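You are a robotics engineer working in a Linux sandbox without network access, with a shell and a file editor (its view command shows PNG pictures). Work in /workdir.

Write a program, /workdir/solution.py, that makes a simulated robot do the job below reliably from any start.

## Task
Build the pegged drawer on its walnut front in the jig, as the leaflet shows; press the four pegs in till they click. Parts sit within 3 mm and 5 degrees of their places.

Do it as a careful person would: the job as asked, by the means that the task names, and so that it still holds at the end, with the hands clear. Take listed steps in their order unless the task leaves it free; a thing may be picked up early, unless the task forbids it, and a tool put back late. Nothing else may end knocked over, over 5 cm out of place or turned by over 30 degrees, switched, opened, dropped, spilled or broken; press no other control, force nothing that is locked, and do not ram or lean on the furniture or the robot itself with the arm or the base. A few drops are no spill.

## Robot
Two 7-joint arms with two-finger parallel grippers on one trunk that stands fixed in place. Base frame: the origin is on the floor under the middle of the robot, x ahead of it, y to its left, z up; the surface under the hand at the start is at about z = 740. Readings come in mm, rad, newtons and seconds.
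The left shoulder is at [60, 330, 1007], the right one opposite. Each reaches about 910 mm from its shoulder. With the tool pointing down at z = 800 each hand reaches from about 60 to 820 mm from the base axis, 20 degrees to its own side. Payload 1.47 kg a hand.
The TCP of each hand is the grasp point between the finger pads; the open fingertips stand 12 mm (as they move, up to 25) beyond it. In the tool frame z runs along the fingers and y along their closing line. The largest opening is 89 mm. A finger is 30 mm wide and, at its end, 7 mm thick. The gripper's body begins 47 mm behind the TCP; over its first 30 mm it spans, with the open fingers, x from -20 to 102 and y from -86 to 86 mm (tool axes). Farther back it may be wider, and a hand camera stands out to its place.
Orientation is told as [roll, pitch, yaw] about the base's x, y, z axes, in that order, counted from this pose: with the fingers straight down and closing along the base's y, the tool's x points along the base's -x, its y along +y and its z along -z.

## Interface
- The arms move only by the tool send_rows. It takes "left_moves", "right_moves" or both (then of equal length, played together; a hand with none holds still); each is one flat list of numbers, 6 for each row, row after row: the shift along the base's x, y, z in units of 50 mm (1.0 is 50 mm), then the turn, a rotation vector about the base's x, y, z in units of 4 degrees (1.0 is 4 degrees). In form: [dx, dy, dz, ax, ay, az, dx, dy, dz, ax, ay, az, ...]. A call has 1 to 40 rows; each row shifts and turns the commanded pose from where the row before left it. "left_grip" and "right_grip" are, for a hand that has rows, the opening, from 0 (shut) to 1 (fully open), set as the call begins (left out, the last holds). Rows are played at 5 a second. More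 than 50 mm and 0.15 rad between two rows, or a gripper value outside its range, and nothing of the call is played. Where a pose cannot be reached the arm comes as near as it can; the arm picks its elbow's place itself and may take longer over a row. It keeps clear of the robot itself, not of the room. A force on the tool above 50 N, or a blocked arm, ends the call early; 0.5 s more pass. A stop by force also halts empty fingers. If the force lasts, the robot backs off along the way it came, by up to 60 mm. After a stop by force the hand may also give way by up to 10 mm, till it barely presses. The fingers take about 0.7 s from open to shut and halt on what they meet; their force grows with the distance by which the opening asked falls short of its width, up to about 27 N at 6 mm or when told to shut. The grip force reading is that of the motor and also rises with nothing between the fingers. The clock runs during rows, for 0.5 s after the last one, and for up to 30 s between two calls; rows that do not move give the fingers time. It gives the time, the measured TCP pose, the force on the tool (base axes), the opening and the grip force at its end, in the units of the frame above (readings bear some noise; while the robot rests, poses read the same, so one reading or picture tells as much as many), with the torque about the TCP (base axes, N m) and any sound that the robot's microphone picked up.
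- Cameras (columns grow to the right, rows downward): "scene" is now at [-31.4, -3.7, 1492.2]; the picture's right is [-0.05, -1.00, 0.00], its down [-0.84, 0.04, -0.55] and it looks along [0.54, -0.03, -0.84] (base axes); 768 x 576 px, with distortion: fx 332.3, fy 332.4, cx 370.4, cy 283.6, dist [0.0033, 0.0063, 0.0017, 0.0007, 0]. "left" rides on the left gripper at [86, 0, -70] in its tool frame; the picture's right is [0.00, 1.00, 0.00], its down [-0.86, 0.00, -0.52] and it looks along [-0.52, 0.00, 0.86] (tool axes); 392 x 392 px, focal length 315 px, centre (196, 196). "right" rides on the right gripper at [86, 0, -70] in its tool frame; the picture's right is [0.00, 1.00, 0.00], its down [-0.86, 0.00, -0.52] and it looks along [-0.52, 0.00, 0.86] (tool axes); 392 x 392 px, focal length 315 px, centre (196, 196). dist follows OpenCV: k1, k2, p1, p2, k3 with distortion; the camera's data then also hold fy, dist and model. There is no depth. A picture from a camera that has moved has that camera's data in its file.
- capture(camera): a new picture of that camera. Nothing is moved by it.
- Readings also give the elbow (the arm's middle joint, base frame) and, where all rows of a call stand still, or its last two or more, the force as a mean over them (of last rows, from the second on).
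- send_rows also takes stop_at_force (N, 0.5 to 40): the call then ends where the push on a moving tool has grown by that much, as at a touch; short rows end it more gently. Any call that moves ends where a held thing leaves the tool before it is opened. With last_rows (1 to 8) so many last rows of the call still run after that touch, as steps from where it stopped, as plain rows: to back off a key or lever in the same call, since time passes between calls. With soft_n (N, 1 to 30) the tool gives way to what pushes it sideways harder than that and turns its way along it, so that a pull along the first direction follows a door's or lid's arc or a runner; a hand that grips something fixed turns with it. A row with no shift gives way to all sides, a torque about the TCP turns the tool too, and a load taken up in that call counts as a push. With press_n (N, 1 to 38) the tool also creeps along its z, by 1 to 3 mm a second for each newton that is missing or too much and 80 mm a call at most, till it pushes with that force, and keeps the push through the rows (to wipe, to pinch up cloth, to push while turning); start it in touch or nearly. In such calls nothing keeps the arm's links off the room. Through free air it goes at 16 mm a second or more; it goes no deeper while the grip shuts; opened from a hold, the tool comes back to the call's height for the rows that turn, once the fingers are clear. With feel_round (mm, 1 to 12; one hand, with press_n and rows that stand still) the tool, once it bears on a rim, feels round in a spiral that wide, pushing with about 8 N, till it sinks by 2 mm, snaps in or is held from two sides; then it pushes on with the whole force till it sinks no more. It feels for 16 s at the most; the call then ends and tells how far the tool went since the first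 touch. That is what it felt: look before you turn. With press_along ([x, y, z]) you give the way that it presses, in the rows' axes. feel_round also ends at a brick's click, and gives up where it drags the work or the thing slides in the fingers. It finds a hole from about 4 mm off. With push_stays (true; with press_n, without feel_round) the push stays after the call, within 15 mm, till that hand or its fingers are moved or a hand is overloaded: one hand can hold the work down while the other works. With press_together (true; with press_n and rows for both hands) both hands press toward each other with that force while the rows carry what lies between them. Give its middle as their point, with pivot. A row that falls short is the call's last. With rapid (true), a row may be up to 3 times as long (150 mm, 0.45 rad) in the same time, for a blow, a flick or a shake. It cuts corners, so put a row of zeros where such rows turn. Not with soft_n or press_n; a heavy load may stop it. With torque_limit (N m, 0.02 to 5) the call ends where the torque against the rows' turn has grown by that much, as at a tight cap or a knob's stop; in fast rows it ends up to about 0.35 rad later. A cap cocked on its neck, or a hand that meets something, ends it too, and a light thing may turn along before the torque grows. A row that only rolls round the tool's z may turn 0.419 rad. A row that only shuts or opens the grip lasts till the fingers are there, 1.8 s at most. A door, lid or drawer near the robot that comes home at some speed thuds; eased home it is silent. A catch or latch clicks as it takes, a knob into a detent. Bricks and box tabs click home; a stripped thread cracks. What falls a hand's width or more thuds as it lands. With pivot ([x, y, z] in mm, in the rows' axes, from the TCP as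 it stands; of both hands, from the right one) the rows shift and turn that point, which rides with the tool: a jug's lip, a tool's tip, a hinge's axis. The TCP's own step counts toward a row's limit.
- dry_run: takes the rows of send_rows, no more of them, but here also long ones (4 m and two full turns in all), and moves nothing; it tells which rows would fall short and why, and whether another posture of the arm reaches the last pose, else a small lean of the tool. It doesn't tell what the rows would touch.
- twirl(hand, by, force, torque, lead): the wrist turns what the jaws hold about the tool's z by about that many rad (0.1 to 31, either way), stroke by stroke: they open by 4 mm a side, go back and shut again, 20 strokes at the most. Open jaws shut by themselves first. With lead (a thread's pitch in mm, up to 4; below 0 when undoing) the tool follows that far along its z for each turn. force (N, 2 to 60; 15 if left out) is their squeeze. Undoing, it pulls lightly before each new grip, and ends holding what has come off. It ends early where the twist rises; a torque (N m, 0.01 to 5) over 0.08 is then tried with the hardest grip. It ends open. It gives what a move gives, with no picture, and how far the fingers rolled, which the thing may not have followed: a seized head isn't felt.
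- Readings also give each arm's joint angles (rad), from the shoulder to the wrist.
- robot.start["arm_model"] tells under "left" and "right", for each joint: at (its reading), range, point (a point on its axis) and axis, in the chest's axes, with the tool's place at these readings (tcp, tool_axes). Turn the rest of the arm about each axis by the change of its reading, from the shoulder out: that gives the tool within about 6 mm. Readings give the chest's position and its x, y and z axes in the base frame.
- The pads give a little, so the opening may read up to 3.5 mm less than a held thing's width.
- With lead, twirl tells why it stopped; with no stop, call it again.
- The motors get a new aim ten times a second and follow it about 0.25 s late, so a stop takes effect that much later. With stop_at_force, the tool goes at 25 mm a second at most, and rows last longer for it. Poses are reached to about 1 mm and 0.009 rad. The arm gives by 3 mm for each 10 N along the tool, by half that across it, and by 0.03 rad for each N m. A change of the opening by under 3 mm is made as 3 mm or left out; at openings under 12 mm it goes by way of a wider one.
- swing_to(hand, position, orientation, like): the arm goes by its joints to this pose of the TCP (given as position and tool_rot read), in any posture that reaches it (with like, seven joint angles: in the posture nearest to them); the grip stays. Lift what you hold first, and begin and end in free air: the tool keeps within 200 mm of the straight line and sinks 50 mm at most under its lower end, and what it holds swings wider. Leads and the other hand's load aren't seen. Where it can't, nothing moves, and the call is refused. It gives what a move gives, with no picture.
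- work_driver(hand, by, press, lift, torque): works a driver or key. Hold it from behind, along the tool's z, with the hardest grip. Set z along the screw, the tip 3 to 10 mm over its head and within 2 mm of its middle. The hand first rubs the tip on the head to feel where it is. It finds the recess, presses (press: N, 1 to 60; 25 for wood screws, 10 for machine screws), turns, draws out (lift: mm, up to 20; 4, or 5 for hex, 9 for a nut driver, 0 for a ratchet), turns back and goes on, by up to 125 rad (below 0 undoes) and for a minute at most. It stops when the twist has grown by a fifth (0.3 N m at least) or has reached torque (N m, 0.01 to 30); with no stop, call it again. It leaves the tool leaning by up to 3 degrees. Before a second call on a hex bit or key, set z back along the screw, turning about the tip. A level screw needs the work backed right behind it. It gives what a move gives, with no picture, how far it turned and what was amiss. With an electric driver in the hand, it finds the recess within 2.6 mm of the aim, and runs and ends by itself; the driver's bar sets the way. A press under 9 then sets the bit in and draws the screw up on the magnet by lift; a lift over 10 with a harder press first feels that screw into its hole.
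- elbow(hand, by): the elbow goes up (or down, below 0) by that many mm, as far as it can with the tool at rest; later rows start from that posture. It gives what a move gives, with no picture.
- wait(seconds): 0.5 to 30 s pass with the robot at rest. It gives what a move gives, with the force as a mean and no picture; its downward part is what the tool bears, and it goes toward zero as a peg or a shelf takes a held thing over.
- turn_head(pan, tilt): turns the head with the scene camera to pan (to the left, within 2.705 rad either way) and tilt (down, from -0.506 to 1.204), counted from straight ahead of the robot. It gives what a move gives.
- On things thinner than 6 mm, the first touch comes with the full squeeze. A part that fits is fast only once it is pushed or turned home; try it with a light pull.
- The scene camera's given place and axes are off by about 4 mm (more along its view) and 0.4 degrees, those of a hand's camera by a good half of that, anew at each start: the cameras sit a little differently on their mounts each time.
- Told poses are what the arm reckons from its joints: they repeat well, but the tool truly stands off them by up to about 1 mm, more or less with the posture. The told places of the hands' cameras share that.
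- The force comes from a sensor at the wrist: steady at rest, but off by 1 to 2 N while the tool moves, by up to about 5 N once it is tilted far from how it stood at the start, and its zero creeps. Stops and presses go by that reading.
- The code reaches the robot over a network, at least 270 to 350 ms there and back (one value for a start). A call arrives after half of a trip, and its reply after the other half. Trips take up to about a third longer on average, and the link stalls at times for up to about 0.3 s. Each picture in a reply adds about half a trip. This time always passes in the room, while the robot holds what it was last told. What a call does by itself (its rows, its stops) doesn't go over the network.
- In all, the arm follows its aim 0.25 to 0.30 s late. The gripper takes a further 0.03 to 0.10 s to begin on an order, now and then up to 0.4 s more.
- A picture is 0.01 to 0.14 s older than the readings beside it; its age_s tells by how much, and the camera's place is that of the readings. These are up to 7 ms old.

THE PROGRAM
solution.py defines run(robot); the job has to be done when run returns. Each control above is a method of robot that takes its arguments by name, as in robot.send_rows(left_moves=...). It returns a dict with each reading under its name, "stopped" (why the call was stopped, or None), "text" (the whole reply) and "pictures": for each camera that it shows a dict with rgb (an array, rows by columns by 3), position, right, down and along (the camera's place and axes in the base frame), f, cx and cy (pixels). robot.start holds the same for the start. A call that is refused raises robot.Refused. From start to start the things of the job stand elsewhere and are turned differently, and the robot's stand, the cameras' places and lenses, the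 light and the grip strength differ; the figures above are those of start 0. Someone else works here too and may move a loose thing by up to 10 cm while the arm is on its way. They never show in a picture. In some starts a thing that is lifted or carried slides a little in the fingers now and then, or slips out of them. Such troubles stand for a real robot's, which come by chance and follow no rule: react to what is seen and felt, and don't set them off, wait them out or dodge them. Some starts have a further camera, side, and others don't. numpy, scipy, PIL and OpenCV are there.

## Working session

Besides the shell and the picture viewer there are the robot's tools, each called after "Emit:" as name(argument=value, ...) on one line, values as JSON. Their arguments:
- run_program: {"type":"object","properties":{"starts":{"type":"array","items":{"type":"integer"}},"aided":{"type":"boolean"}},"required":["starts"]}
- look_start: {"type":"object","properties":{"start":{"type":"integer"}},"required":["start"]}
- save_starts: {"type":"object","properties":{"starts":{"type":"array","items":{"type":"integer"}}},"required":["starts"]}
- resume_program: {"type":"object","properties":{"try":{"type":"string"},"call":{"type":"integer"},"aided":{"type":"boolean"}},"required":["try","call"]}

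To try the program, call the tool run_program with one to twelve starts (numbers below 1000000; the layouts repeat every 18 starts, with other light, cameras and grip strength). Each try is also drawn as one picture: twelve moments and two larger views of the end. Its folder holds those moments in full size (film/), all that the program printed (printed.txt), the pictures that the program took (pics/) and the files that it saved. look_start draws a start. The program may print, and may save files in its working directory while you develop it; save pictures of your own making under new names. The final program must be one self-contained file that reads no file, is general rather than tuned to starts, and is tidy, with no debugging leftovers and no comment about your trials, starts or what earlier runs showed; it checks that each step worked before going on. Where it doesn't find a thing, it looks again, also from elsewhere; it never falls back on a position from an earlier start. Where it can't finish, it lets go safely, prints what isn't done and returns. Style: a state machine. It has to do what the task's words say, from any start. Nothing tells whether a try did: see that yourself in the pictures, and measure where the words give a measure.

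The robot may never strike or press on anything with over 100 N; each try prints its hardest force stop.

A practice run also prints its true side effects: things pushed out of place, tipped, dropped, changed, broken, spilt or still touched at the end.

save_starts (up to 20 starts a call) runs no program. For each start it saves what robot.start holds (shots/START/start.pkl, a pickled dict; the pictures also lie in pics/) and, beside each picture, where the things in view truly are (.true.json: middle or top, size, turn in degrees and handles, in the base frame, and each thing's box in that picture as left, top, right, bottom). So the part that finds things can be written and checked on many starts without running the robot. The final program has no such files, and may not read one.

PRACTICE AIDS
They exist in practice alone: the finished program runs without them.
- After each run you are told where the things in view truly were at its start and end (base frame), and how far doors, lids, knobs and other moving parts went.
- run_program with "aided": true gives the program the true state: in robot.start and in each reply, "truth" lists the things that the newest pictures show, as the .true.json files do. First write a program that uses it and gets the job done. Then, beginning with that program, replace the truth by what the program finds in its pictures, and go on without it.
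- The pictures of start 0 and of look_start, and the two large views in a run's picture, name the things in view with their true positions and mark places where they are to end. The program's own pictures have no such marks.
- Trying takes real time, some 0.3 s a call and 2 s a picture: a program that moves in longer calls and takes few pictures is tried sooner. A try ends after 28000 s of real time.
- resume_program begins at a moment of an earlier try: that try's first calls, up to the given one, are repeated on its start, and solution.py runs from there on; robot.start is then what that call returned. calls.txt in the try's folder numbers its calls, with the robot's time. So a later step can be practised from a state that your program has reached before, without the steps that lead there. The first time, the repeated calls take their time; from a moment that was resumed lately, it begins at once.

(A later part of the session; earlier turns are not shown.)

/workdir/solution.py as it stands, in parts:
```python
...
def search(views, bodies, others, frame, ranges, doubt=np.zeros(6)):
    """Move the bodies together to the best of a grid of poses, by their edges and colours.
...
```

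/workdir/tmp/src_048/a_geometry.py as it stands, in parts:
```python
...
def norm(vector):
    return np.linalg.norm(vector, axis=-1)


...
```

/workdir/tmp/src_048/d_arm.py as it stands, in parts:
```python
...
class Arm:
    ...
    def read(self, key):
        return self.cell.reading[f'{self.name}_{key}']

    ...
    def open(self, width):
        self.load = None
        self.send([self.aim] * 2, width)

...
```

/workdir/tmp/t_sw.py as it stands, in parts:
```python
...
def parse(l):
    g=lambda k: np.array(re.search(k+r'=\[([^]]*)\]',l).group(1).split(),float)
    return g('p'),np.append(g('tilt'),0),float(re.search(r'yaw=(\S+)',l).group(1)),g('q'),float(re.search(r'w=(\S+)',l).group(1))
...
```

```bash
cd /workdir; cat src/a_geometry.py; cat dev/build.py
```

```text
"""Build the pegged drawer on its front in the jig.

The parts are found in the head camera's picture and then measured by fitting their edges in the
pictures of the hand cameras. While one hand seats a part, the other one watches the joint.
Lengths are in mm and forces in N; angles are in degrees unless a name says rad.
"""
import enum
import functools
import itertools

import cv2
import numpy as np
from scipy.ndimage import maximum_filter1d
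from scipy.optimize import least_squares
from scipy.spatial import cKDTree
from scipy.spatial.transform import Rotation

X, Y, Z = np.eye(3)
TABLE = 740.0


class Trouble(Exception):
    """A step did not work as planned."""


# ---------------------------------------------------------------- geometry

def norm(vector):
    return np.linalg.norm(vector, axis=-1)


def unit(vector):
    return vector / np.maximum(norm(vector), 1e-9)[..., None]


def turn(vector):
    """The rotation matrix of a rotation vector in degrees."""
    return Rotation.from_rotvec(np.radians(vector)).as_matrix()


def turn_of(matrix):
    return np.degrees(Rotation.from_matrix(matrix).as_rotvec())


def turn_between(a, b):
    """The shortest rotation vector that takes direction a to direction b."""
    axis = np.cross(a, b)
    return unit(axis) * np.degrees(np.arctan2(norm(axis), np.dot(a, b)))


def angle_between(a, b):
    return np.degrees(np.arctan2(norm(np.cross(a, b)), np.dot(a, b)))


def heading(vector):
    return np.degrees(np.arctan2(vector[1], vector[0]))


def level(angle):
    """The level direction with that heading."""
    return turn(angle * Z) @ X


def raised_direction(azimuth, elevation):
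    return turn(azimuth * Z) @ turn(-elevation * Y) @ X


def wrap(angle):
    return (angle + 180) % 360 - 180


def span(half, step):
    count = int(round(half / step))
    return np.arange(-count, count + 1) * step


class Pose:
    """A rigid placement with origin p and axes R. Calling it places points; adding shifts it."""

    def __init__(self, p=(0, 0, 0), R=None):
        self.p = np.array(p, float)
        self.R = np.eye(3) if R is None else np.array(R, float)

    def __call__(self, points):
        return np.asarray(points, float) @ self.R.T + self.p

    def __matmul__(self, other):
        return Pose(self(other.p), self.R @ other.R)

    def __add__(self, shift):
        return Pose(self.p + shift, self.R)

    def __sub__(self, shift):
        return Pose(self.p - shift, self.R)

    def local(self, points):
        return (np.asarray(points, float) - self.p) @ self.R

    def inverse(self):
        return Pose(-self.p @ self.R, self.R.T)

    def turned(self, vector, about=None):
        about = self.p if about is None else about
        R = turn(vector)
        return Pose(about + R @ (self.p - about), R @ self.R)

    def stepped(self, step, frame):
        """This pose after a shift and turn (six numbers) along and about the axes of frame."""
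        return self.turned(frame.R @ step[3:], frame.p) + frame.R @ step[:3]

    def way_to(self, other):
        return other.p - self.p, turn_of(other.R @ self.R.T)

    def near(self, other, shift, angle):
        way = self.way_to(other)
        return bool(norm(way[0]) <= shift and norm(way[1]) <= angle)

    def blend(self, other, share):
        shift, rotation = self.way_to(other)
        return self.turned(share * rotation) + share * shift


def placed(point, yaw=0.0):
    return Pose(point, turn(yaw * Z))


def lattice(low, high, step):
    """Points on the faces of a box, at most step apart."""
    marks = [np.linspace(a, b, int(np.ceil((b - a) / step)) + 1) for a, b in zip(low, high)]
    points = np.stack(np.meshgrid(*marks), -1).reshape(-1, 3)
    return points[((points == low) | (points == high)).any(1)]


def circle(centre, radius):
    """Points and tangents of a level circle."""
    angles = np.linspace(0, 2 * np.pi, int(5 * radius), endpoint=False)
    out = np.stack([np.cos(angles), np.sin(angles), 0 * angles], 1)
    return centre + radius * out, np.cross(Z, out)


class Block:
    """A box (x0, x1, y0, y1, z0, z1) with disjoint boxes cut from it and holes (x, y, z, radius).

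    Edges where the function vague is true are not looked for in pictures.
    """

    def __init__(self, box, cuts=(), holes=(), vague=None, colour=None):
        self.vague, self.colour = vague, colour
        self.boxes = np.array([box, *cuts], float).reshape(-1, 3, 2)
        self.low, self.high = self.boxes[0].T
        self.holes = np.array(holes, float).reshape(-1, 4)
        self.sampled = None

    def solid(self, points):
        within = ((points[..., None, :] > self.boxes[..., 0]) & (points[..., None, :] < self.boxes[..., 1])).all(-1)
        return within[..., 0] & ~within[..., 1:].any(-1)

    def edges(self, eye):
        """Points and tangents along the sharp edges."""
        if self.sampled is None:
            marks = [np.unique(self.boxes[:, k]) for k in range(3)]
            pieces = [circle(hole[:3], hole[3]) for hole in self.holes]
            for k in range(3):
                along, first, second = np.roll(np.eye(3), -k, 0)
                steps = np.arange(self.low[k] + 0.53, self.high[k], 1.0)[:, None] * along
                for a, b in itertools.product(marks[(k + 1) % 3], marks[(k + 2) % 3]):
                    points = steps + a * first + b * second
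                    filled = sum(self.solid(points + 0.01 * (i * first + j * second)).astype(int)
                                 for i in (-1, 1) for j in (-1, 1))
                    points = points[filled % 2 == 1]
                    pieces.append((points, 0 * points + along))
            points, tangents = (np.vstack(piece) for piece in zip(*pieces))
            sharp = ~self.vague(*points.T) if self.vague else slice(None)
            self.sampled = points[sharp], tangents[sharp]
        return self.sampled

    def skin(self, step):
        return lattice(self.low, self.high, step)

    def passage(self, points, eye):
        """How far the sight line from each point to the eye runs through the material."""
        rays = eye - points
        rays = np.where(abs(rays) < 1e-9, 1e-9, rays)
        cross = (self.boxes[None] - points[:, None, :, None]) / rays[:, None, :, None]
        inside = (cross.max(3).min(2).clip(0, 1) - cross.min(3).max(2).clip(0, 1)).clip(0)
        return (inside[:, 0] - inside[:, 1:].sum(1)) * norm(rays)

    def distance(self, points):
        out = np.maximum(self.low - points, points - self.high)
        return norm(out.clip(0)) + out.max(-1).clip(None, 0)


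class Turned:
    """A solid of revolution about z, given by the (z, radius) corners of its profile."""

    def __init__(self, profile, rims, colour):
        self.colour = colour
        self.heights, self.radii = np.array(profile, float).T
        self.low = np.array([-self.radii.max(), -self.radii.max(), self.heights[0]])
        self.high = np.array([self.radii.max(), self.radii.max(), self.heights[-1]])
        self.rims = [circle(self.heights[i] * Z, self.radii[i]) for i in rims]

    def radius(self, height):
        return np.interp(height, self.heights, self.radii, left=0, right=0)

    def solid(self, points):
        return norm(points[..., :2]) < self.radius(points[..., 2])

    def edges(self, eye):
        """Points and tangents along the rims and along the outline as the eye sees it."""
        heights = np.arange(self.low[2] + 0.5, self.high[2], 1.0)
        heights = heights[abs(self.radius(heights + 0.4) - self.radius(heights - 0.4)) < 0.1]
        across = self.radius(heights)[:, None] * unit(np.cross(Z, eye))
        pieces = self.rims + [(heights[:, None] * Z + way * across, 0 * across + Z) for way in (-1, 1)]
        return tuple(np.vstack(piece) for piece in zip(*pieces))

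    def skin(self, step):
        heights = np.linspace(self.low[2], self.high[2], int((self.high[2] - self.low[2]) / step) + 2)
        return np.vstack([heights[:, None] * Z + self.radius(heights)[:, None] * level(way) for way in range(0, 360, 45)])

    def passage(self, points, eye):
        rays = unit(eye - points)
        reach = norm(self.high - self.low) / 2
        nearest = (((self.low + self.high) / 2 - points) * rays).sum(1)
        steps = nearest[:, None] + span(reach, 0.5)
        trail = points[:, None] + steps[..., None] * rays[:, None]
        return 0.5 * ((norm(trail[..., :2]) < self.radius(trail[..., 2]) - 0.1) & (steps > 0)).sum(1)

    def distance(self, points):
        height = points[..., 2].clip(self.low[2], self.high[2])
        out, beyond = norm(points[..., :2]) - self.radius(height), abs(points[..., 2] - height)
        return np.where(beyond > 0, np.hypot(out.clip(0), beyond), out)


class Body:
    """A shape at a pose."""

    def __init__(self, name, shape, pose=None):
        self.name, self.shape, self.pose = name, shape, pose
        self.rest = None    # the pose at which it was seen to stand for good

    def middle(self):
        return self.pose((self.shape.low + self.shape.high) / 2)

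    def corners(self):
        return self.pose(list(itertools.product(*zip(self.shape.low, self.shape.high))))

    def skin(self):
        return self.pose(self.shape.skin(self.size() / 14))

    def size(self):
        return norm(self.shape.high - self.shape.low)

    def long_axis(self):
        return int(np.argmax(self.shape.high - self.shape.low))

    def upright(self):
        return self.pose.R[2, 2] > 0.95

    def distance(self, points):
        return self.shape.distance(self.pose.local(points))


# ---------------------------------------------------------------- the drawer's parts
# Each part's axes are those of the finished drawer: x toward the grooves, y along the front, z up.

PITCH = 107.5               # from the drawer's middle to the middle of a side
HOUSING_DEPTH = 9.0
SHOULDER = 161.0            # the height of a side under the back
PEG_LENGTH, PEG_SHANK = 38.0, 28.0
PEG_SLOPE = 6.0             # of a peg that lies on the table
PEG_ROWS = (-15.0, 13.5)    # the pegs' places along x, from the middle of the front

FRONT = Block((-42, 42, -125, 125, -18, 0),
              [(-28.4, 38.4, way * PITCH - 7.9, way * PITCH + 7.9, -HOUSING_DEPTH, 0) for way in (-1, 1)]
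              + [(26.1, 31.9, 7.9 - PITCH, PITCH - 7.9, -6, 0)], [(-12, 0, 0, 12)], lambda x, y, z: z < -9.5, 'walnut')
SIDES = {way: Block((-33, 33, -7.5, 7.5, 0, 171),
                    [(-33, 21, -7.5, 7.5, SHOULDER, 171), (21, 27, *sorted((-7.5 * way, -1.5 * way)), 0, 171)],
                    [(row - 5, 0, SHOULDER, 4.3) for row in PEG_ROWS], colour='maple') for way in (1, -1)}
BACK = Block((-29, 29, -122, 122, -15, 0),
             [(-25.6, 29, way * PITCH - 8.1, way * PITCH + 8.1, -15, -10) for way in (-1, 1)],
             [(row + 3, way * PITCH, z, 4.3) for row in PEG_ROWS for way in (-1, 1) for z in (0, -10)], colour='maple')
BOTTOM = Block((-2.5, 2.5, -105.5, 105.5, -89, 89), vague=lambda x, y, z: (abs(y) > 100) & (z < -83), colour='maple')
PEG = Turned([(0, 3), (1.5, 4), (PEG_SHANK, 4), (PEG_SHANK + 0.01, 6.5), (37, 6.5), (PEG_LENGTH, 5.5)],
             rims=(0, 3, 5), colour='walnut')

# The fixtures have their origins on the table. The leaflet's origin is the middle of its foot.
JIG = Block((-66, 66, -155, 155, 0, 12), colour='maple')
JIG_BARS = [Block((-62, 62, -90, 90, 12, 24), colour='grey'), Block((-30, 30, -145, 145, 12, 24), colour='grey')]
SIDE_STAND = Block((-59, 47, -61.5, 61.5, 0, 30), colour='grey')
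BOTTOM_STAND = Block((-24, 24, -120, 120, 0, 30), colour='grey')
RACK_HOLES = (-54, -18, 18, 54)
RACK = Block((-20, 20, -75.5, 75.5, 0, 24), holes=[(0, y, 24, 4.3) for y in RACK_HOLES], colour='grey')
LEAFLET = Block((0, 4, -210, 210, 0, 306))
RAIL = Block((-4, 30, -700, 700, 0, 110))
LEAFLET_PROP = Block((110, 193, -210, 210, 0, 190))
"""build.py [final | extra files...]: join src/*.py into solution.py"""
import sys,glob,re
text=''.join(open(f).read() for f in sorted(glob.glob('/workdir/src/[a-z]_*.py')))
if sys.argv[1:]==['final']:
    text=''.join(l for l in text.splitlines(True) if not re.match(r'\s*note\(',l))
else:
    text+=''.join('\n\n'+open(f).read() for f in sys.argv[1:])+open('/workdir/dev/recorder.py').read()
compile(text,'solution.py','exec')
open('/workdir/solution.py','w').write(text)
print(len(text.splitlines()),'lines')
```

Emit:
run_program(starts=[160,161,162,163,164,165,166,167,168,169,170,171])

```text
start 160: the program ran to its end; ended at 893 s after 421 calls; force stops 0; side effects: none; picture: runs/049_start160/film.png
truly, at the start (base frame, mm): left maple side middle [515.0, 265.0, 832.0], turned -90.0 degrees; right maple side middle [515.0, 195.0, 831.0], turned -90.0 degrees; housed maple back middle [612.0, -164.0, 748.0], turned -87.0 degrees; sliding plywood bottom middle [528.0, -360.0, 835.0], turned -90.0 degrees; button peg middle [380.0, 284.0, 763.0], turned -90.0 degrees; button peg middle [380.0, 248.0, 763.0], turned -90.0 degrees; button peg middle [380.0, 212.0, 763.0], turned -90.0 degrees; button peg middle [380.0, 176.0, 763.0], turned -90.0 degrees; grooved drawer front middle [480.0, -50.0, 761.0], turned -90.0 degrees; leaflet middle [812.0, 116.0, 873.0], turned -102.0 degrees
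truly, at the end (base frame, mm): left maple side middle [484.0, 57.0, 847.0], turned -90.0 degrees; right maple side middle [485.0, -158.0, 846.0], turned -90.0 degrees; housed maple back middle [477.0, -50.0, 925.0], turned -90.0 degrees; sliding plywood bottom middle [509.0, -51.0, 852.0], turned -90.0 degrees; button peg middle [464.0, 57.0, 923.0], turned -60.0 degrees; button peg middle [492.0, 57.0, 923.0], turned -90.0 degrees; button peg middle [493.0, -158.0, 923.0], turned 22.0 degrees; button peg middle [465.0, -158.0, 923.0], turned -90.0 degrees
The drawer is built.
cpu 172 s, 97 pictures, 252 moves

start 161: the program ran to its end; ended at 1045 s after 481 calls; force stops 0; side effects: none; picture: runs/049_start161/film.png
truly, at the start (base frame, mm): left maple side middle [465.0, 315.0, 832.0], turned -90.0 degrees; right maple side middle [465.0, 245.0, 831.0], turned -90.0 degrees; housed maple back middle [342.0, -348.0, 748.0], turned -116.0 degrees; sliding plywood bottom middle [478.0, -310.0, 835.0], turned -90.0 degrees; button peg middle [257.0, 340.0, 745.0], turned -29.0 degrees; button peg middle [330.0, 298.0, 763.0], turned -90.0 degrees; button peg middle [330.0, 262.0, 763.0], turned -90.0 degrees; button peg middle [330.0, 226.0, 763.0], turned -90.0 degrees; grooved drawer front middle [430.0, 0.0, 761.0], turned -90.0 degrees; leaflet middle [646.0, 262.0, 873.0], turned -84.0 degrees
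truly, at the end (base frame, mm): left maple side middle [435.0, 107.0, 847.0], turned -90.0 degrees; right maple side middle [435.0, -108.0, 846.0], turned -90.0 degrees; housed maple back middle [427.0, 0.0, 925.0], turned -90.0 degrees; sliding plywood bottom middle [459.0, 0.0, 852.0], turned -90.0 degrees; button peg middle [444.0, 108.0, 923.0], turned 76.0 degrees; button peg middle [416.0, 108.0, 923.0], turned -89.0 degrees; button peg middle [443.0, -108.0, 923.0], turned -90.0 degrees; button peg middle [415.0, -108.0, 923.0], turned -68.0 degrees
shift: the right hand has no clear way
The drawer is built.
cpu 188 s, 102 pictures, 284 moves

start 162: the program ran to its end; ended at 900 s after 429 calls; force stops 0; side effects: none; picture: runs/049_start162/film.png
truly, at the start (base frame, mm): left maple side middle [515.0, 265.0, 832.0], turned -90.0 degrees; right maple side middle [515.0, 195.0, 831.0], turned -90.0 degrees; housed maple back middle [328.0, -257.0, 748.0], turned -65.0 degrees; sliding plywood bottom middle [528.0, -360.0, 835.0], turned -90.0 degrees; button peg middle [381.0, 370.0, 745.0], turned 164.0 degrees; button peg middle [380.0, 248.0, 763.0], turned -90.0 degrees; button peg middle [380.0, 212.0, 763.0], turned -90.0 degrees; button peg middle [380.0, 176.0, 763.0], turned -90.0 degrees; grooved drawer front middle [480.0, -50.0, 761.0], turned -90.0 degrees; leaflet middle [756.0, 98.0, 873.0], turned -76.0 degrees
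truly, at the end (base frame, mm): left maple side middle [485.0, 57.0, 847.0], turned -90.0 degrees; right maple side middle [485.0, -158.0, 846.0], turned -90.0 degrees; housed maple back middle [477.0, -50.0, 924.0], turned -90.0 degrees; sliding plywood bottom middle [509.0, -51.0, 852.0], turned -90.0 degrees; button peg middle [493.0, 57.0, 923.0], turned 91.0 degrees; button peg middle [465.0, 57.0, 923.0], turned -91.0 degrees; button peg middle [493.0, -158.0, 923.0], turned 0.0 degrees; button peg middle [465.0, -158.0, 924.0], turned -90.0 degrees
The drawer is built.
cpu 167 s, 95 pictures, 255 moves

start 163: the program ran to its end; ended at 1024 s after 450 calls; force stops 0; side effects: none; picture: runs/049_start163/film.png
truly, at the start (base frame, mm): left maple side middle [615.0, 215.0, 832.0], turned -90.0 degrees; right maple side middle [615.0, 145.0, 831.0], turned -90.0 degrees; housed maple back middle [559.0, -501.0, 748.0], turned -94.0 degrees; sliding plywood bottom middle [628.0, -410.0, 835.0], turned -90.0 degrees; button peg middle [480.0, 234.0, 763.0], turned -90.0 degrees; button peg middle [480.0, 198.0, 763.0], turned -90.0 degrees; button peg middle [480.0, 162.0, 763.0], turned -90.0 degrees; button peg middle [480.0, 126.0, 763.0], turned -90.0 degrees; grooved drawer front middle [580.0, -100.0, 761.0], turned -90.0 degrees
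truly, at the end (base frame, mm): left maple side middle [585.0, 8.0, 847.0], turned -90.0 degrees; right maple side middle [585.0, -207.0, 846.0], turned -90.0 degrees; housed maple back middle [577.0, -99.0, 925.0], turned -90.0 degrees; sliding plywood bottom middle [609.0, -100.0, 852.0], turned -90.0 degrees; button peg middle [565.0, 8.0, 923.0], turned -121.0 degrees; button peg middle [593.0, 8.0, 923.0], turned -90.0 degrees; button peg middle [593.0, -207.0, 923.0], turned -90.0 degrees; button peg middle [565.0, -207.0, 923.0], turned -75.0 degrees
take: the back slipped out of the fingers
The drawer is built.
cpu 215 s, 96 pictures, 271 moves

start 164: the program ran to its end; ended at 929 s after 431 calls; force stops 0; side effects: none; picture: runs/049_start164/film.png
truly, at the start (base frame, mm): left maple side middle [615.0, 265.0, 832.0], turned -90.0 degrees; right maple side middle [615.0, 195.0, 831.0], turned -90.0 degrees; housed maple back middle [508.0, -489.0, 748.0], turned -114.0 degrees; sliding plywood bottom middle [628.0, -360.0, 835.0], turned -90.0 degrees; button peg middle [532.0, 347.0, 745.0], turned 59.0 degrees; button peg middle [480.0, 248.0, 763.0], turned -90.0 degrees; button peg middle [480.0, 212.0, 763.0], turned -90.0 degrees; button peg middle [480.0, 176.0, 763.0], turned -90.0 degrees; grooved drawer front middle [580.0, -50.0, 761.0], turned -90.0 degrees; leaflet middle [798.0, 211.0, 873.0], turned -95.0 degrees
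truly, at the end (base frame, mm): left maple side middle [585.0, 57.0, 847.0], turned -90.0 degrees; right maple side middle [584.0, -158.0, 846.0], turned -90.0 degrees; housed maple back middle [577.0, -50.0, 925.0], turned -90.0 degrees; sliding plywood bottom middle [608.0, -50.0, 852.0], turned -90.0 degrees; button peg middle [593.0, 57.0, 923.0], turned 53.0 degrees; button peg middle [565.0, 57.0, 923.0], turned -90.0 degrees; button peg middle [592.0, -158.0, 923.0], turned -30.0 degrees; button peg middle [564.0, -158.0, 923.0], turned -59.0 degrees
The drawer is built.
cpu 170 s, 97 pictures, 254 moves

start 165: the program ran to its end; ended at 929 s after 434 calls; force stops 0; side effects: none; picture: runs/049_start165/film.png
truly, at the start (base frame, mm): left maple side middle [465.0, 315.0, 832.0], turned -90.0 degrees; right maple side middle [465.0, 245.0, 831.0], turned -90.0 degrees; housed maple back middle [330.0, -425.0, 748.0], turned -5.0 degrees; sliding plywood bottom middle [478.0, -310.0, 835.0], turned -90.0 degrees; button peg middle [330.0, 334.0, 763.0], turned -90.0 degrees; button peg middle [330.0, 298.0, 763.0], turned -90.0 degrees; button peg middle [330.0, 262.0, 763.0], turned -90.0 degrees; button peg middle [330.0, 226.0, 763.0], turned -90.0 degrees; grooved drawer front middle [430.0, 0.0, 761.0], turned -90.0 degrees; leaflet middle [712.0, 189.0, 873.0], turned -87.0 degrees
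truly, at the end (base frame, mm): left maple side middle [435.0, 107.0, 847.0], turned -90.0 degrees; right maple side middle [435.0, -108.0, 846.0], turned -90.0 degrees; housed maple back middle [427.0, 0.0, 925.0], turned -90.0 degrees; sliding plywood bottom middle [459.0, 0.0, 852.0], turned -90.0 degrees; button peg middle [415.0, 107.0, 924.0], turned -90.0 degrees; button peg middle [443.0, 107.0, 923.0], turned -90.0 degrees; button peg middle [443.0, -108.0, 923.0], turned -90.0 degrees; button peg middle [415.0, -108.0, 923.0], turned -89.0 degrees
The drawer is built.
cpu 166 s, 101 pictures, 256 moves

start 166: the program ran to its end; ended at 916 s after 428 calls; force stops 0; side effects: none; picture: runs/049_start166/film.png
truly, at the start (base frame, mm): left maple side middle [565.0, 415.0, 832.0], turned -90.0 degrees; right maple side middle [565.0, 345.0, 831.0], turned -90.0 degrees; housed maple back middle [729.0, -96.0, 748.0], turned 61.0 degrees; sliding plywood bottom middle [578.0, -210.0, 835.0], turned -90.0 degrees; button peg middle [430.0, 434.0, 763.0], turned -90.0 degrees; button peg middle [430.0, 398.0, 763.0], turned -90.0 degrees; button peg middle [430.0, 362.0, 763.0], turned -90.0 degrees; button peg middle [372.0, 299.0, 745.0], turned 134.0 degrees; grooved drawer front middle [530.0, 100.0, 761.0], turned -90.0 degrees
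truly, at the end (base frame, mm): left maple side middle [535.0, 207.0, 847.0], turned -90.0 degrees; right maple side middle [534.0, -8.0, 846.0], turned -90.0 degrees; housed maple back middle [527.0, 100.0, 925.0], turned -90.0 degrees; sliding plywood bottom middle [559.0, 100.0, 852.0], turned -90.0 degrees; button peg middle [515.0, 207.0, 923.0], turned -90.0 degrees; button peg middle [543.0, -8.0, 923.0], turned -90.0 degrees; button peg middle [515.0, -8.0, 923.0], turned -89.0 degrees; button peg middle [543.0, 207.0, 923.0], turned 81.0 degrees
The drawer is built.
cpu 141 s, 95 pictures, 252 moves

start 167: the program ran to its end; ended at 967 s after 425 calls; force stops 0; side effects: none; picture: runs/049_start167/film.png
truly, at the start (base frame, mm): left maple side middle [515.0, 215.0, 832.0], turned -90.0 degrees; right maple side middle [515.0, 145.0, 831.0], turned -90.0 degrees; housed maple back middle [439.0, -514.0, 748.0], turned 81.0 degrees; sliding plywood bottom middle [528.0, -410.0, 835.0], turned -90.0 degrees; button peg middle [380.0, 234.0, 763.0], turned -90.0 degrees; button peg middle [380.0, 198.0, 763.0], turned -90.0 degrees; button peg middle [380.0, 162.0, 763.0], turned -90.0 degrees; button peg middle [380.0, 126.0, 763.0], turned -90.0 degrees; grooved drawer front middle [480.0, -100.0, 761.0], turned -90.0 degrees
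truly, at the end (base frame, mm): left maple side middle [485.0, 8.0, 847.0], turned -90.0 degrees; right maple side middle [484.0, -207.0, 846.0], turned -90.0 degrees; housed maple back middle [477.0, -100.0, 925.0], turned -90.0 degrees; sliding plywood bottom middle [509.0, -100.0, 852.0], turned -90.0 degrees; button peg middle [465.0, 8.0, 923.0], turned -90.0 degrees; button peg middle [493.0, 8.0, 924.0], turned -90.0 degrees; button peg middle [492.0, -208.0, 923.0], turned -90.0 degrees; button peg middle [464.0, -207.0, 923.0], turned -90.0 degrees
The drawer is built.
cpu 190 s, 93 pictures, 253 moves

start 168: the program ran to its end; ended at 994 s after 447 calls; force stops 0; side effects: none; picture: runs/049_start168/film.png
truly, at the start (base frame, mm): left maple side middle [465.0, 365.0, 832.0], turned -90.0 degrees; right maple side middle [465.0, 295.0, 831.0], turned -90.0 degrees; housed maple back middle [299.0, -75.0, 748.0], turned 103.0 degrees; sliding plywood bottom middle [478.0, -260.0, 835.0], turned -90.0 degrees; button peg middle [343.0, 425.0, 745.0], turned -139.0 degrees; button peg middle [330.0, 348.0, 763.0], turned -90.0 degrees; button peg middle [330.0, 312.0, 763.0], turned -90.0 degrees; button peg middle [330.0, 276.0, 763.0], turned -90.0 degrees; grooved drawer front middle [430.0, 50.0, 761.0], turned -90.0 degrees; leaflet middle [622.0, 156.0, 873.0], turned -88.0 degrees
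truly, at the end (base frame, mm): left maple side middle [435.0, 157.0, 847.0], turned -90.0 degrees; right maple side middle [435.0, -58.0, 846.0], turned -90.0 degrees; housed maple back middle [427.0, 50.0, 925.0], turned -90.0 degrees; sliding plywood bottom middle [459.0, 50.0, 852.0], turned -90.0 degrees; button peg middle [443.0, 158.0, 923.0], turned 64.0 degrees; button peg middle [415.0, 157.0, 923.0], turned -89.0 degrees; button peg middle [444.0, -58.0, 923.0], turned -90.0 degrees; button peg middle [416.0, -58.0, 923.0], turned -90.0 degrees
The drawer is built.
cpu 176 s, 95 pictures, 261 moves

start 169: the program ran to its end; ended at 934 s after 434 calls; force stops 0; side effects: none; picture: runs/049_start169/film.png
truly, at the start (base frame, mm): left maple side middle [465.0, 315.0, 832.0], turned -90.0 degrees; right maple side middle [465.0, 245.0, 831.0], turned -90.0 degrees; housed maple back middle [356.0, -374.0, 748.0], turned 97.0 degrees; sliding plywood bottom middle [478.0, -310.0, 835.0], turned -90.0 degrees; button peg middle [330.0, 334.0, 763.0], turned -90.0 degrees; button peg middle [330.0, 298.0, 763.0], turned -90.0 degrees; button peg middle [330.0, 262.0, 763.0], turned -90.0 degrees; button peg middle [258.0, 121.0, 745.0], turned -55.0 degrees; grooved drawer front middle [430.0, 0.0, 761.0], turned -90.0 degrees; leaflet middle [707.0, 80.0, 873.0], turned -92.0 degrees
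truly, at the end (base frame, mm): left maple side middle [435.0, 108.0, 847.0], turned -90.0 degrees; right maple side middle [435.0, -108.0, 846.0], turned -90.0 degrees; housed maple back middle [427.0, 0.0, 925.0], turned -90.0 degrees; sliding plywood bottom middle [459.0, 0.0, 852.0], turned -90.0 degrees; button peg middle [415.0, 108.0, 923.0], turned -90.0 degrees; button peg middle [443.0, -108.0, 923.0], turned -90.0 degrees; button peg middle [415.0, -108.0, 923.0], turned -90.0 degrees; button peg middle [443.0, 108.0, 923.0], turned 69.0 degrees
The drawer is built.
cpu 179 s, 95 pictures, 256 moves

start 170: the program ran to its end; ended at 1082 s after 495 calls; force stops 0; side effects: none; picture: runs/049_start170/film.png
truly, at the start (base frame, mm): left maple side middle [515.0, 315.0, 832.0], turned -90.0 degrees; right maple side middle [515.0, 245.0, 831.0], turned -90.0 degrees; housed maple back middle [317.0, -81.0, 748.0], turned -76.0 degrees; sliding plywood bottom middle [528.0, -310.0, 835.0], turned -90.0 degrees; button peg middle [380.0, 334.0, 763.0], turned -90.0 degrees; button peg middle [380.0, 298.0, 763.0], turned -90.0 degrees; button peg middle [380.0, 262.0, 763.0], turned -90.0 degrees; button peg middle [451.0, 196.0, 745.0], turned 77.0 degrees; grooved drawer front middle [480.0, 0.0, 761.0], turned -90.0 degrees; leaflet middle [716.0, 72.0, 873.0], turned -105.0 degrees
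truly, at the end (base frame, mm): left maple side middle [486.0, 107.0, 847.0], turned -90.0 degrees; right maple side middle [485.0, -108.0, 846.0], turned -90.0 degrees; housed maple back middle [477.0, 0.0, 924.0], turned -90.0 degrees; sliding plywood bottom middle [509.0, -1.0, 852.0], turned -90.0 degrees; button peg middle [466.0, 107.0, 923.0], turned -90.0 degrees; button peg middle [493.0, -108.0, 923.0], turned -90.0 degrees; button peg middle [465.0, -108.0, 923.0], turned -111.0 degrees; button peg middle [494.0, 107.0, 923.0], turned 155.0 degrees
seat: the back slipped out of the fingers
take: the back is not where it was
The drawer is built.
cpu 193 s, 105 pictures, 292 moves

start 171: the program ran to its end; ended at 1062 s after 462 calls; force stops 0; side effects: none; picture: runs/049_start171/film.png
truly, at the start (base frame, mm): left maple side middle [515.0, 315.0, 832.0], turned -90.0 degrees; right maple side middle [515.0, 245.0, 831.0], turned -90.0 degrees; housed maple back middle [410.0, -435.0, 748.0], turned 56.0 degrees; sliding plywood bottom middle [528.0, -310.0, 835.0], turned -90.0 degrees; button peg middle [380.0, 334.0, 763.0], turned -90.0 degrees; button peg middle [380.0, 298.0, 763.0], turned -90.0 degrees; button peg middle [380.0, 262.0, 763.0], turned -90.0 degrees; button peg middle [366.0, 55.0, 745.0], turned 124.0 degrees; grooved drawer front middle [480.0, 0.0, 761.0], turned -90.0 degrees; leaflet middle [686.0, 120.0, 873.0], turned -89.0 degrees
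truly, at the end (base frame, mm): left maple side middle [484.0, 108.0, 846.0], turned -90.0 degrees; right maple side middle [485.0, -108.0, 846.0], turned -90.0 degrees; housed maple back middle [477.0, 0.0, 924.0], turned -90.0 degrees; sliding plywood bottom middle [509.0, 1.0, 852.0], turned -90.0 degrees; button peg middle [465.0, 108.0, 923.0], turned -90.0 degrees; button peg middle [493.0, -108.0, 923.0], turned -91.0 degrees; button peg middle [465.0, -108.0, 923.0], turned -90.0 degrees; button peg middle [493.0, 108.0, 924.0], turned 68.0 degrees
The drawer is built.
cpu 199 s, 99 pictures, 271 moves
```

```bash
cd /workdir; for d in runs/048_start* runs/049_start*; do echo -n "$(basename $d): "; grep -E '^pushed' $d/log.txt | awk '{printf "%s/%s/%s  ", $2,$3,$4}'; python3 - $d <<'E'
import re,sys,numpy as np
t=open(sys.argv[1]+'/log.txt').read()
F=[np.linalg.norm(eval(m)) for m in re.findall(r'F=(\[[^\]]*\])',t)]
print(' Fmax %.0f'%max(F))
E
done
```

```text
048_start148: peg/True/-0.44  peg/True/0.55  peg/True/-0.47  peg/True/-1.07  bottom/False/-1.64   Fmax 21
048_start149: peg/True/-0.83  peg/True/-1.22  peg/True/-1.09  peg/True/-1.38  bottom/False/-2.09   Fmax 22
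048_start150: peg/True/0.14  peg/True/-0.37  peg/True/-0.52  peg/True/-0.78  bottom/False/-1.89   Fmax 18
048_start151: peg/True/0.27  peg/True/0.15  peg/True/0.21  peg/True/0.05  bottom/False/-0.81   Fmax 20
048_start152: peg/True/-0.63  peg/True/-0.66  peg/True/-1.43  peg/True/-0.97  bottom/False/-1.54   Fmax 15
048_start153: peg/True/-0.20  peg/True/-0.35  peg/True/-0.00  peg/True/-0.55  bottom/False/-1.49   Fmax 21
048_start154: peg/True/-0.72  peg/True/-0.83  peg/True/-0.78  peg/True/-0.65  bottom/False/-1.75   Fmax 17
048_start155: peg/True/-1.00  peg/True/-0.66  peg/True/-1.16  peg/True/-1.00  bottom/False/-1.58   Fmax 19
048_start156: peg/True/-0.34  peg/True/-0.41  peg/True/-0.73  peg/True/-0.47  bottom/False/-1.09   Fmax 23
048_start157: peg/True/-0.76  peg/True/-0.65  peg/True/-0.87  peg/True/-0.71  bottom/False/-1.34   Fmax 20
048_start158: peg/True/-0.66  peg/True/-0.79  peg/True/-1.11  peg/True/-0.85  bottom/False/-1.79   Fmax 19
048_start159: peg/True/-0.28  peg/True/-0.76  peg/True/-1.45  peg/True/-1.03  bottom/False/-2.10   Fmax 17
049_start160: peg/True/-0.12  peg/True/-0.36  peg/True/-0.91  peg/True/-0.89  bottom/False/-1.93   Fmax 21
049_start161: peg/True/-0.76  peg/True/-0.76  peg/True/-1.04  peg/True/-0.97  bottom/False/-1.84   Fmax 22
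049_start162: peg/True/0.71  peg/True/-0.88  peg/True/-0.77  peg/True/-0.99  bottom/False/-1.17   Fmax 19
049_start163: peg/True/-0.84  peg/True/-0.15  peg/True/-1.15  peg/True/0.01  bottom/False/-2.00   Fmax 27
049_start164: peg/True/0.58  peg/True/-0.81  peg/True/-0.35  peg/True/-0.68  bottom/False/-0.44   Fmax 21
049_start165: peg/True/-0.54  peg/True/0.58  peg/True/-0.65  peg/True/-0.69  bottom/False/-1.95   Fmax 18
049_start166: peg/True/-0.25  peg/True/-0.38  peg/True/-0.47  peg/True/-0.33  bottom/False/-1.68   Fmax 23
049_start167: peg/True/-0.50  peg/True/-0.23  peg/True/-0.79  peg/True/0.71  bottom/False/-1.37   Fmax 18
049_start168: peg/True/-0.33  peg/True/-0.78  peg/True/-0.61  peg/True/-0.74  bottom/False/-1.40   Fmax 22
049_start169: peg/True/-0.48  peg/True/-0.63  peg/True/-1.04  peg/True/-0.96  bottom/False/-1.36   Fmax 22
049_start170: peg/True/-0.97  peg/True/-1.15  peg/True/-1.37  peg/True/-0.77  bottom/False/-1.88   Fmax 22
049_start171: peg/True/-1.32  peg/True/-0.87  peg/True/-1.33  peg/True/0.07  bottom/False/-1.63   Fmax 22
```

```bash
cd /workdir; cat src/c_finding.py; tail -5 src/a_geometry.py; sed -n 290,296p src/a_geometry.py >/dev/null
```

```text
# ---------------------------------------------------------------- finding things by colour

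# log(red / green) and log(blue / green), each less that of the table's green mat
COLOURS = {'mat': (0, 0), 'grey': (0.2, 0.13), 'maple': (0.32, -0.11), 'walnut': (0.55, -0.11), 'red': (1.2, 0)}
UNSEEN = 0.5


def colour_maps(view):
    """For each colour, how well each pixel matches it, from 0 to 1."""
    if view.colours is None:
        red, green, blue = np.log(cv2.GaussianBlur(view.image, (0, 0), 0.7) + 4).transpose(2, 0, 1)
        tones = np.stack([red - green, blue - green, green], -1)
        lit = tones[(green > 3.9) & (green < 5.4)]
        greenness = -np.maximum(lit[:, 0], lit[:, 1]) - lit[:, :2].mean(1)
        mat = np.median(lit[greenness > 0.75 * np.percentile(greenness, 96)], axis=0)
        tones -= mat
        misses = {name: norm(tones[..., :2] - colour) for name, colour in COLOURS.items()}
        darkness = np.clip(-tones[..., 2] / 0.6, 0, 1) * (tones[..., 1] > -0.1)
        misses['maple'] += 0.12 * darkness
        weights = {name: np.exp(-miss / 0.03) for name, miss in misses.items()}
        bright = np.clip((tones[..., 2] + 2.3) / 0.6, 0, 1)
        weights['walnut'] *= ~grown((misses['red'] < 0.4) & (red > 4.2), 4)
        total = sum(weights.values()) + np.exp(-0.25 / 0.03)
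        weights['peg'] = weights['walnut'] + 0.8 * weights['maple'] + 0.6 * weights['grey']     # from afar a peg's colour blurs
        view.colours = {name: np.float32(bright * weight / total) for name, weight in weights.items()}
        overexposed = red > np.log(250)     # there only the blue tells wood from grey
        view.colours['grey'][overexposed] = tones[overexposed, 1] > 0
        view.colours['maple'][overexposed] = np.where(tones[overexposed, 1] < 0.05, 1, UNSEEN)
        view.colours['walnut'][overexposed] = view.colours['mat'][overexposed] = 0
    return view.colours


def likeness(view, colour):
    """For each pixel, from 1 where it has the colour to -1 where it has another; 0 where that is not clear."""
    maps = colour_maps(view)
    return np.clip(2 * maps[colour] - sum(maps[name] for name in COLOURS), -1, 1) * (view.image[..., 1] < 250)


def patches(view, body, others=()):
    """Points spread over the faces of the body that the view shows, a little in from its outline."""
    shape = body.shape
    surface, middle = shape.skin(body.size() / 22), (shape.low + shape.high) / 2
    inner = middle + (surface - middle) * (1 - 3.5 / (shape.high - shape.low))
    shown = view.shows(body.pose(surface), [body, *(other for other in others if other is not body)])
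    return body.pose(inner[shown & shape.solid(inner)])


def colouring(views, body, others=()):
    """The shares of the body's visible faces that have its colour in the pictures, and that have another one."""
    found = np.concatenate([sample(likeness(view, body.shape.colour), view.project(patches(view, body, others))) for view in views])
    return (np.mean(found > 0.3), np.mean(found < -0.3)) if len(found) else (0.0, 0.0)


def silhouette(view, body):
    """The pixels that the box round a body takes up."""
    mask = np.zeros(view.image.shape[:2], np.uint8)
    points = body.pose(lattice(body.shape.low, body.shape.high, 40))
    points = points[view.pose.local(points)[:, 2] > 15]
    if len(points) > 2:
        cv2.fillConvexPoly(mask, cv2.convexHull(np.int32(view.project(points).round())), 1)
    return mask > 0


def grown(mask, pixels):
    return cv2.dilate(np.uint8(mask), np.ones((2 * pixels + 1,) * 2)) > 0


def table_extent(view):
    """The least and the greatest x and y of the mat."""
    mat = cv2.morphologyEx(np.uint8(colour_maps(view)['mat'] > 0.9), cv2.MORPH_OPEN, np.ones((5, 5)))
    _, labels, stats, _ = cv2.connectedComponentsWithStats(mat)
    rows, columns = np.nonzero(labels == 1 + stats[1:, cv2.CC_STAT_AREA].argmax())
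    return np.percentile(view.land(np.stack([columns, rows], 1), TABLE)[:, :2], (0.05, 99.95), axis=0)


def grid(low, high, step):
    """Places on the table between two corners."""
    return np.stack(np.meshgrid(*(np.arange(a, b, step) for a, b in zip(low[:2], high[:2])), TABLE), -1).reshape(-1, 3)


def spot(view, pieces, yaws, spots, known=(), rim=9.0):
    """The best pose on the table for a thing made of (shape, pose, colour) pieces, and its score from 0 to 1.

    The score tells how well the pieces have their colours, and the table round the first piece has the mat's.
    """
    hidden = grown(np.any([silhouette(view, body) for body in [*known, *view.screens]], axis=0), 1)
    maps = {name: np.where(hidden, np.float32(UNSEEN), image) for name, image in colour_maps(view).items()}
    samples = []
    for shape, pose, colour in pieces:
        points, middle = shape.skin(norm(shape.high - shape.low) / 14), (shape.low + shape.high) / 2
        samples.append((pose(points), pose(middle + (points - middle) * (1 - 3 / (shape.high - shape.low))), colour))
    surface, core, colour = samples[0]
    low, high = surface.min(0), surface.max(0)
    ring = lattice(low - rim, high + rim, norm(high - low) / 14)
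    ring = ring[(ring[:, 2] == low[2] - rim) & ((ring[:, :2] <= low[:2] - rim) | (ring[:, :2] >= high[:2] + rim)).any(1)]
    samples.append((ring * (1, 1, 0), ring * (1, 1, 0), 'mat'))
    probes = [(0, 0, high[2])] + [0.35 * (high - low)[:2].max() * level(way) + high[2] * Z for way in range(0, 360, 15)]
    spots = spots[view.frames(spots, -60)]
    spots = spots[sample(maps[colour] * ~hidden, view.project(spots[:, None] + probes)).max(1, initial=0) > 0.5]
    best = None, 0.0
    tiles = np.round(spots[:, :2] / 150)
    for tile, yaw in itertools.product(np.unique(tiles, axis=0), yaws):
        here = spots[(tiles == tile).all(1)]
        frame = placed(here.mean(0), yaw)
        eye = frame.local(view.pose.p)
        shares = {}
        for surface, inner, colour in samples:
            seen = np.all([shape.passage(pose.local(surface), pose.local(eye)) < 1 for shape, pose, _ in pieces], axis=0)
            if seen.any():
                points = here[:, None] + inner[seen][::seen.sum() // 60 + 1] @ frame.R.T
                shares.setdefault(colour, []).append(sample(maps[colour], view.project(points), outside=UNSEEN).mean(1))
        scores = np.prod([np.mean(share, axis=0) for share in shares.values()], axis=0) ** (1 / len(shares))
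        here, scores = here[scores > max(best[1], 0.4)], scores[scores > max(best[1], 0.4)]
        for body in known if len(here) else ():
            scores *= body.distance(here[:, None] + core @ frame.R.T).min(1) > -6
        if scores.max(initial=0) > best[1]:
            best = placed(here[scores.argmax()], yaw), scores.max()
    return best


SIDE_SLOTS = {way: Pose((0, 35 * way, 6)) for way in (1, -1)}
RACK_SLOTS = [Pose((0, y, 4)) for y in RACK_HOLES]
BOTTOM_SLOT = Pose((0, 0, 95))
LEAFLET_LEAN = Pose(R=turn(30 * Y))
LOOKS = {
    'jig': [(JIG, Pose(), 'maple'), (FRONT, Pose(30 * Z), 'walnut')] + [(bar, Pose(), 'grey') for bar in JIG_BARS],
    'bottom stand': [(BOTTOM_STAND, Pose(), 'grey'), (BOTTOM, BOTTOM_SLOT, 'maple')],
    'side stand': [(SIDE_STAND, Pose(), 'grey')] + [(SIDES[way], slot, 'maple') for way, slot in SIDE_SLOTS.items()],
    'leaflet': [(LEAFLET, LEAFLET_LEAN, 'grey')],
    'rack': [(RACK, Pose(), 'grey')] + [(PEG, slot, 'peg') for slot in RACK_SLOTS],
}


def crossing(shape, eye, rays):
    """How far from the eye the rays enter and leave the box round a shape."""
    rays = np.where(abs(rays) < 1e-9, 1e-9, rays)
    ends = (shape.low - eye) / rays, (shape.high - eye) / rays
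    return np.minimum(*ends).max(-1), np.maximum(*ends).min(-1)


class Strays:
    """The pixels of a view that have a colour which none of the known bodies accounts for."""

    def __init__(self, view, colour, known):
        self.view, self.tint = view, likeness(view, colour)
        rays, bodies, maps = view.ray(np.indices(view.size).T), [*known, *view.screens], colour_maps(view)
        self.depth, owners = np.full(self.tint.shape, 5000, np.float32), np.full(self.tint.shape, -1)
        for k, body in enumerate(bodies):
            area = silhouette(view, body)
            enter, leave = crossing(body.shape, body.pose.local(view.pose.p), rays[area] @ body.pose.R)
            first = (enter < leave) & (enter < self.depth[area])
            area[area] = first
            self.depth[area], owners[area] = enter[first], k
        stray = (maps[colour] > 0.5) & (owners >= 0)
        for k, body in enumerate(bodies):
            if body.shape.colour in (colour, None):
                stray &= ~grown(owners == k, 4)
            else:
                stray &= (owners != k) | (maps[body.shape.colour] < 0.5)
        note('mask', self, stray)
        self.rays, self.ends = rays[stray], view.pose.p + rays[stray] * self.depth[stray, None]
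        self.labels = cv2.connectedComponents(np.uint8(grown(stray, 1)))[1][stray]
        self.areas = np.bincount(self.labels, self.depth[stray] ** 2 / view.focal.prod())

    def blobs(self, shape):
        """The places of the patches that are large enough to be a part of that shape, the largest first."""
        least = 0.1 * np.sort(shape.high - shape.low)[1:].prod()
        return [self.ends[self.labels == k].mean(0) for k in np.argsort(-self.areas) if self.areas[k] > least]

    def toward(self, point, radius):
        """Some rays of the larger patches that pass within the radius of a point."""
        near = norm(np.cross(self.rays, point - self.view.pose.p)) < radius
        areas = self.areas[self.labels] * near
        rays = self.rays[areas > 0.15 * areas.max(initial=0)]
        return rays[::len(rays) // 100 + 1]


def cover(seen, shape, point, known):
    """The pose of a shape near a point that best covers the stray pixels of several views, and no others."""
    middle, size = (shape.low + shape.high) / 2, norm(shape.high - shape.low)
    core = (shape.skin(size / 10) - middle) * (1 - 2 / (shape.high - shape.low))
    bundles = [strays.toward(point, 0.7 * size + 15) for strays in seen]
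    neighbours = [body for body in known if body.distance(point) < size + 20]

    def misfit(places, turns):
        points = places[:, None] + core @ turns.transpose(0, 2, 1)
        gaps = np.min([body.distance(points) for body in neighbours], axis=0)
        cost = 2 * np.mean(gaps < -1.5, axis=1) + 0.02 * gaps.min(1).clip(0) + 0.3 * places[:, 2] / size
        for strays, rays in zip(seen, bundles):
            eye, pixels = strays.view.pose.p, strays.view.project(points)
            shown = norm(points - eye) < sample(strays.depth, pixels) + 3
            if size * strays.view.focal[0] > 30 * norm(point - eye):
                cost += 2 * np.mean(shown * -sample(strays.tint, pixels).clip(None, 0), axis=1)
            if len(rays):
                enter, leave = crossing(shape, (eye - places)[:, None] @ turns + middle, rays @ turns)
                cost += 1.5 * (1 - np.exp(10 * (leave - enter).clip(None, 0) / size).mean(1))
        return cost

    chance = np.random.default_rng(0)
    places, turns = point + chance.normal(0, size / 4, (3000, 3)), Rotation.random(3000, chance).as_matrix()
    for count, spread in zip(np.geomspace(60, 2, 30).astype(int), np.geomspace(0.3, 0.01, 30)):
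        costs = misfit(places, turns).reshape(-1, 12)
        best = (12 * np.arange(len(costs)) + costs.argmin(1))[costs.min(1).argsort()[:count]]
        steps = chance.normal(0, spread, (len(best), 12, 6)) * chance.random((len(best), 12, 6)) * (np.arange(12) > 0)[:, None]
        places = (places[best, None] + steps[..., :3] * size / 2).reshape(-1, 3)
        turns = np.repeat(turns[best], 12, axis=0) @ turn(steps[..., 3:].reshape(-1, 3) * 120)
    return Pose(places[0], turns[0]) @ Pose(-middle)


def rested(part):
    """The part's pose, turned the shortest way so that it lies or stands on the table."""
    R = part.pose.R
    axis = 2 if part.shape is PEG else abs(R[2]).argmax()
    wanted = np.sign(R[2, axis]) * Z
    if part.shape is PEG and abs(R[2, 2]) < 0.7:
        wanted = raised_direction(heading(R[:, 2]), PEG_SLOPE)
    pose = part.pose.turned(turn_between(R[:, axis], wanted), part.middle())
    return pose + (TABLE - pose(part.shape.skin(4))[:, 2].min()) * Z


def tipped(part, vector):
    """The pose of a lying part when it is turned up on one of its lower edges, by a rotation vector in its own axes."""
    turned = Body(part.name, part.shape, part.pose @ Pose(R=turn(vector)))
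    lowest = turned.corners()[:, 2].argmin()
    return turned.pose + (part.corners()[lowest] - turned.corners()[lowest])


def flips(part):
    """The poses in which the part takes up about the same room, but looks different."""
    axes = part.pose.R.T[:{PEG: 1, BOTTOM: 0}.get(part.shape, 3)]
    return [part.pose] + [part.pose.turned(180 * axis, part.middle()) for axis in axes]
RACK_HOLES = (-54, -18, 18, 54)
RACK = Block((-20, 20, -75.5, 75.5, 0, 24), holes=[(0, y, 24, 4.3) for y in RACK_HOLES], colour='grey')
LEAFLET = Block((0, 4, -210, 210, 0, 306))
RAIL = Block((-4, 30, -700, 700, 0, 110))
LEAFLET_PROP = Block((110, 193, -210, 210, 0, 190))
```

```bash
cd /workdir; cp solution.py tmp/solution_dev_049.py; python3 dev/build.py final; cat > dev/lint.py <<'E'
import ast,sys,re,collections,builtins
src=open('/workdir/solution.py').read(); tree=ast.parse(src)
loads=collections.Counter()
for n in ast.walk(tree):
    if isinstance(n,ast.Name) and isinstance(n.ctx,ast.Load): loads[n.id]+=1
    if isinstance(n,ast.Attribute) and isinstance(n.ctx,ast.Load): loads[n.attr]+=1
stores=set()
for n in ast.walk(tree):
    if isinstance(n,(ast.FunctionDef,ast.ClassDef)):
        stores.add(n.name)
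        if not loads[n.name] and not n.name.startswith('__'): print('unused def',n.name,n.lineno)
    if isinstance(n,ast.Attribute) and isinstance(n.ctx,ast.Store) and not loads[n.attr]: print('unused attr',n.attr,n.lineno)
    if isinstance(n,ast.Name) and isinstance(n.ctx,ast.Store):
        stores.add(n.id)
        if not loads[n.id] and n.id!='_': print('unused name',n.id,n.lineno)
    if isinstance(n,ast.arg): stores.add(n.arg)
    if isinstance(n,ast.ExceptHandler) and n.name: stores.add(n.name)
    if isinstance(n,(ast.Import,ast.ImportFrom)):
        for a in n.names:
            stores.add(a.asname or a.name)
            if not loads[a.asname or a.name]: print('unused import',a.name)
for f in ast.walk(tree):
    if isinstance(f,ast.FunctionDef):
        l={n.id for n in ast.walk(f) if isinstance(n,ast.Name) and isinstance(n.ctx,ast.Load)}
        for n in ast.walk(f):
            if isinstance(n,ast.Name) and isinstance(n.ctx,ast.Store) and n.id not in l and n.id!='_': print('unused local',f.name,n.id,n.lineno)
            if isinstance(n,ast.ExceptHandler) and n.name and n.name not in l: print('unused exc',f.name,n.name,n.lineno)
        for a in f.args.args:
            if a.arg not in l and a.arg!='self': print('unused arg',f.name,a.arg,f.lineno)
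for n in ast.walk(tree):
    if isinstance(n,ast.Name) and isinstance(n.ctx,ast.Load) and n.id not in stores and not hasattr(builtins,n.id): print('undefined',n.id,n.lineno)
print('longest',max(map(len,src.splitlines())), sum(len(l)>140 for l in src.splitlines()))
for k,l in enumerate(src.splitlines(),1):
    if re.search(r'note|truth|open\(|\bstart ?\d|trial|debug|TODO|print\(',l): print(k,l.strip()[:150])
E
python3 dev/lint.py; grep -n "Dropped" solution.py
```

```text
2404 lines
unused def choose 2332
unused def check 2370
unused def recover 2377
unused def finish 2390
unused name touched 2261
unused arg edges eye 158
unused arg edges place 507
unused local spot_leaflet score 1549
unused exc watch trouble 1866
unused local seat touched 2261
unused arg cost pose 2176
longest 144 2
1022 def open(self, width):
1975 arm.open(self.grip.opening)
2315 print(f'{state.name.lower()}: {trouble}')
2397 print(f'finish: {trouble}')
2399 print(f'Not done: {", ".join(missing)}.' if missing else 'The drawer is built.')
829:class Dropped(Trouble):
1015:                raise Dropped(f'the {part.name} slipped out of the fingers')
```

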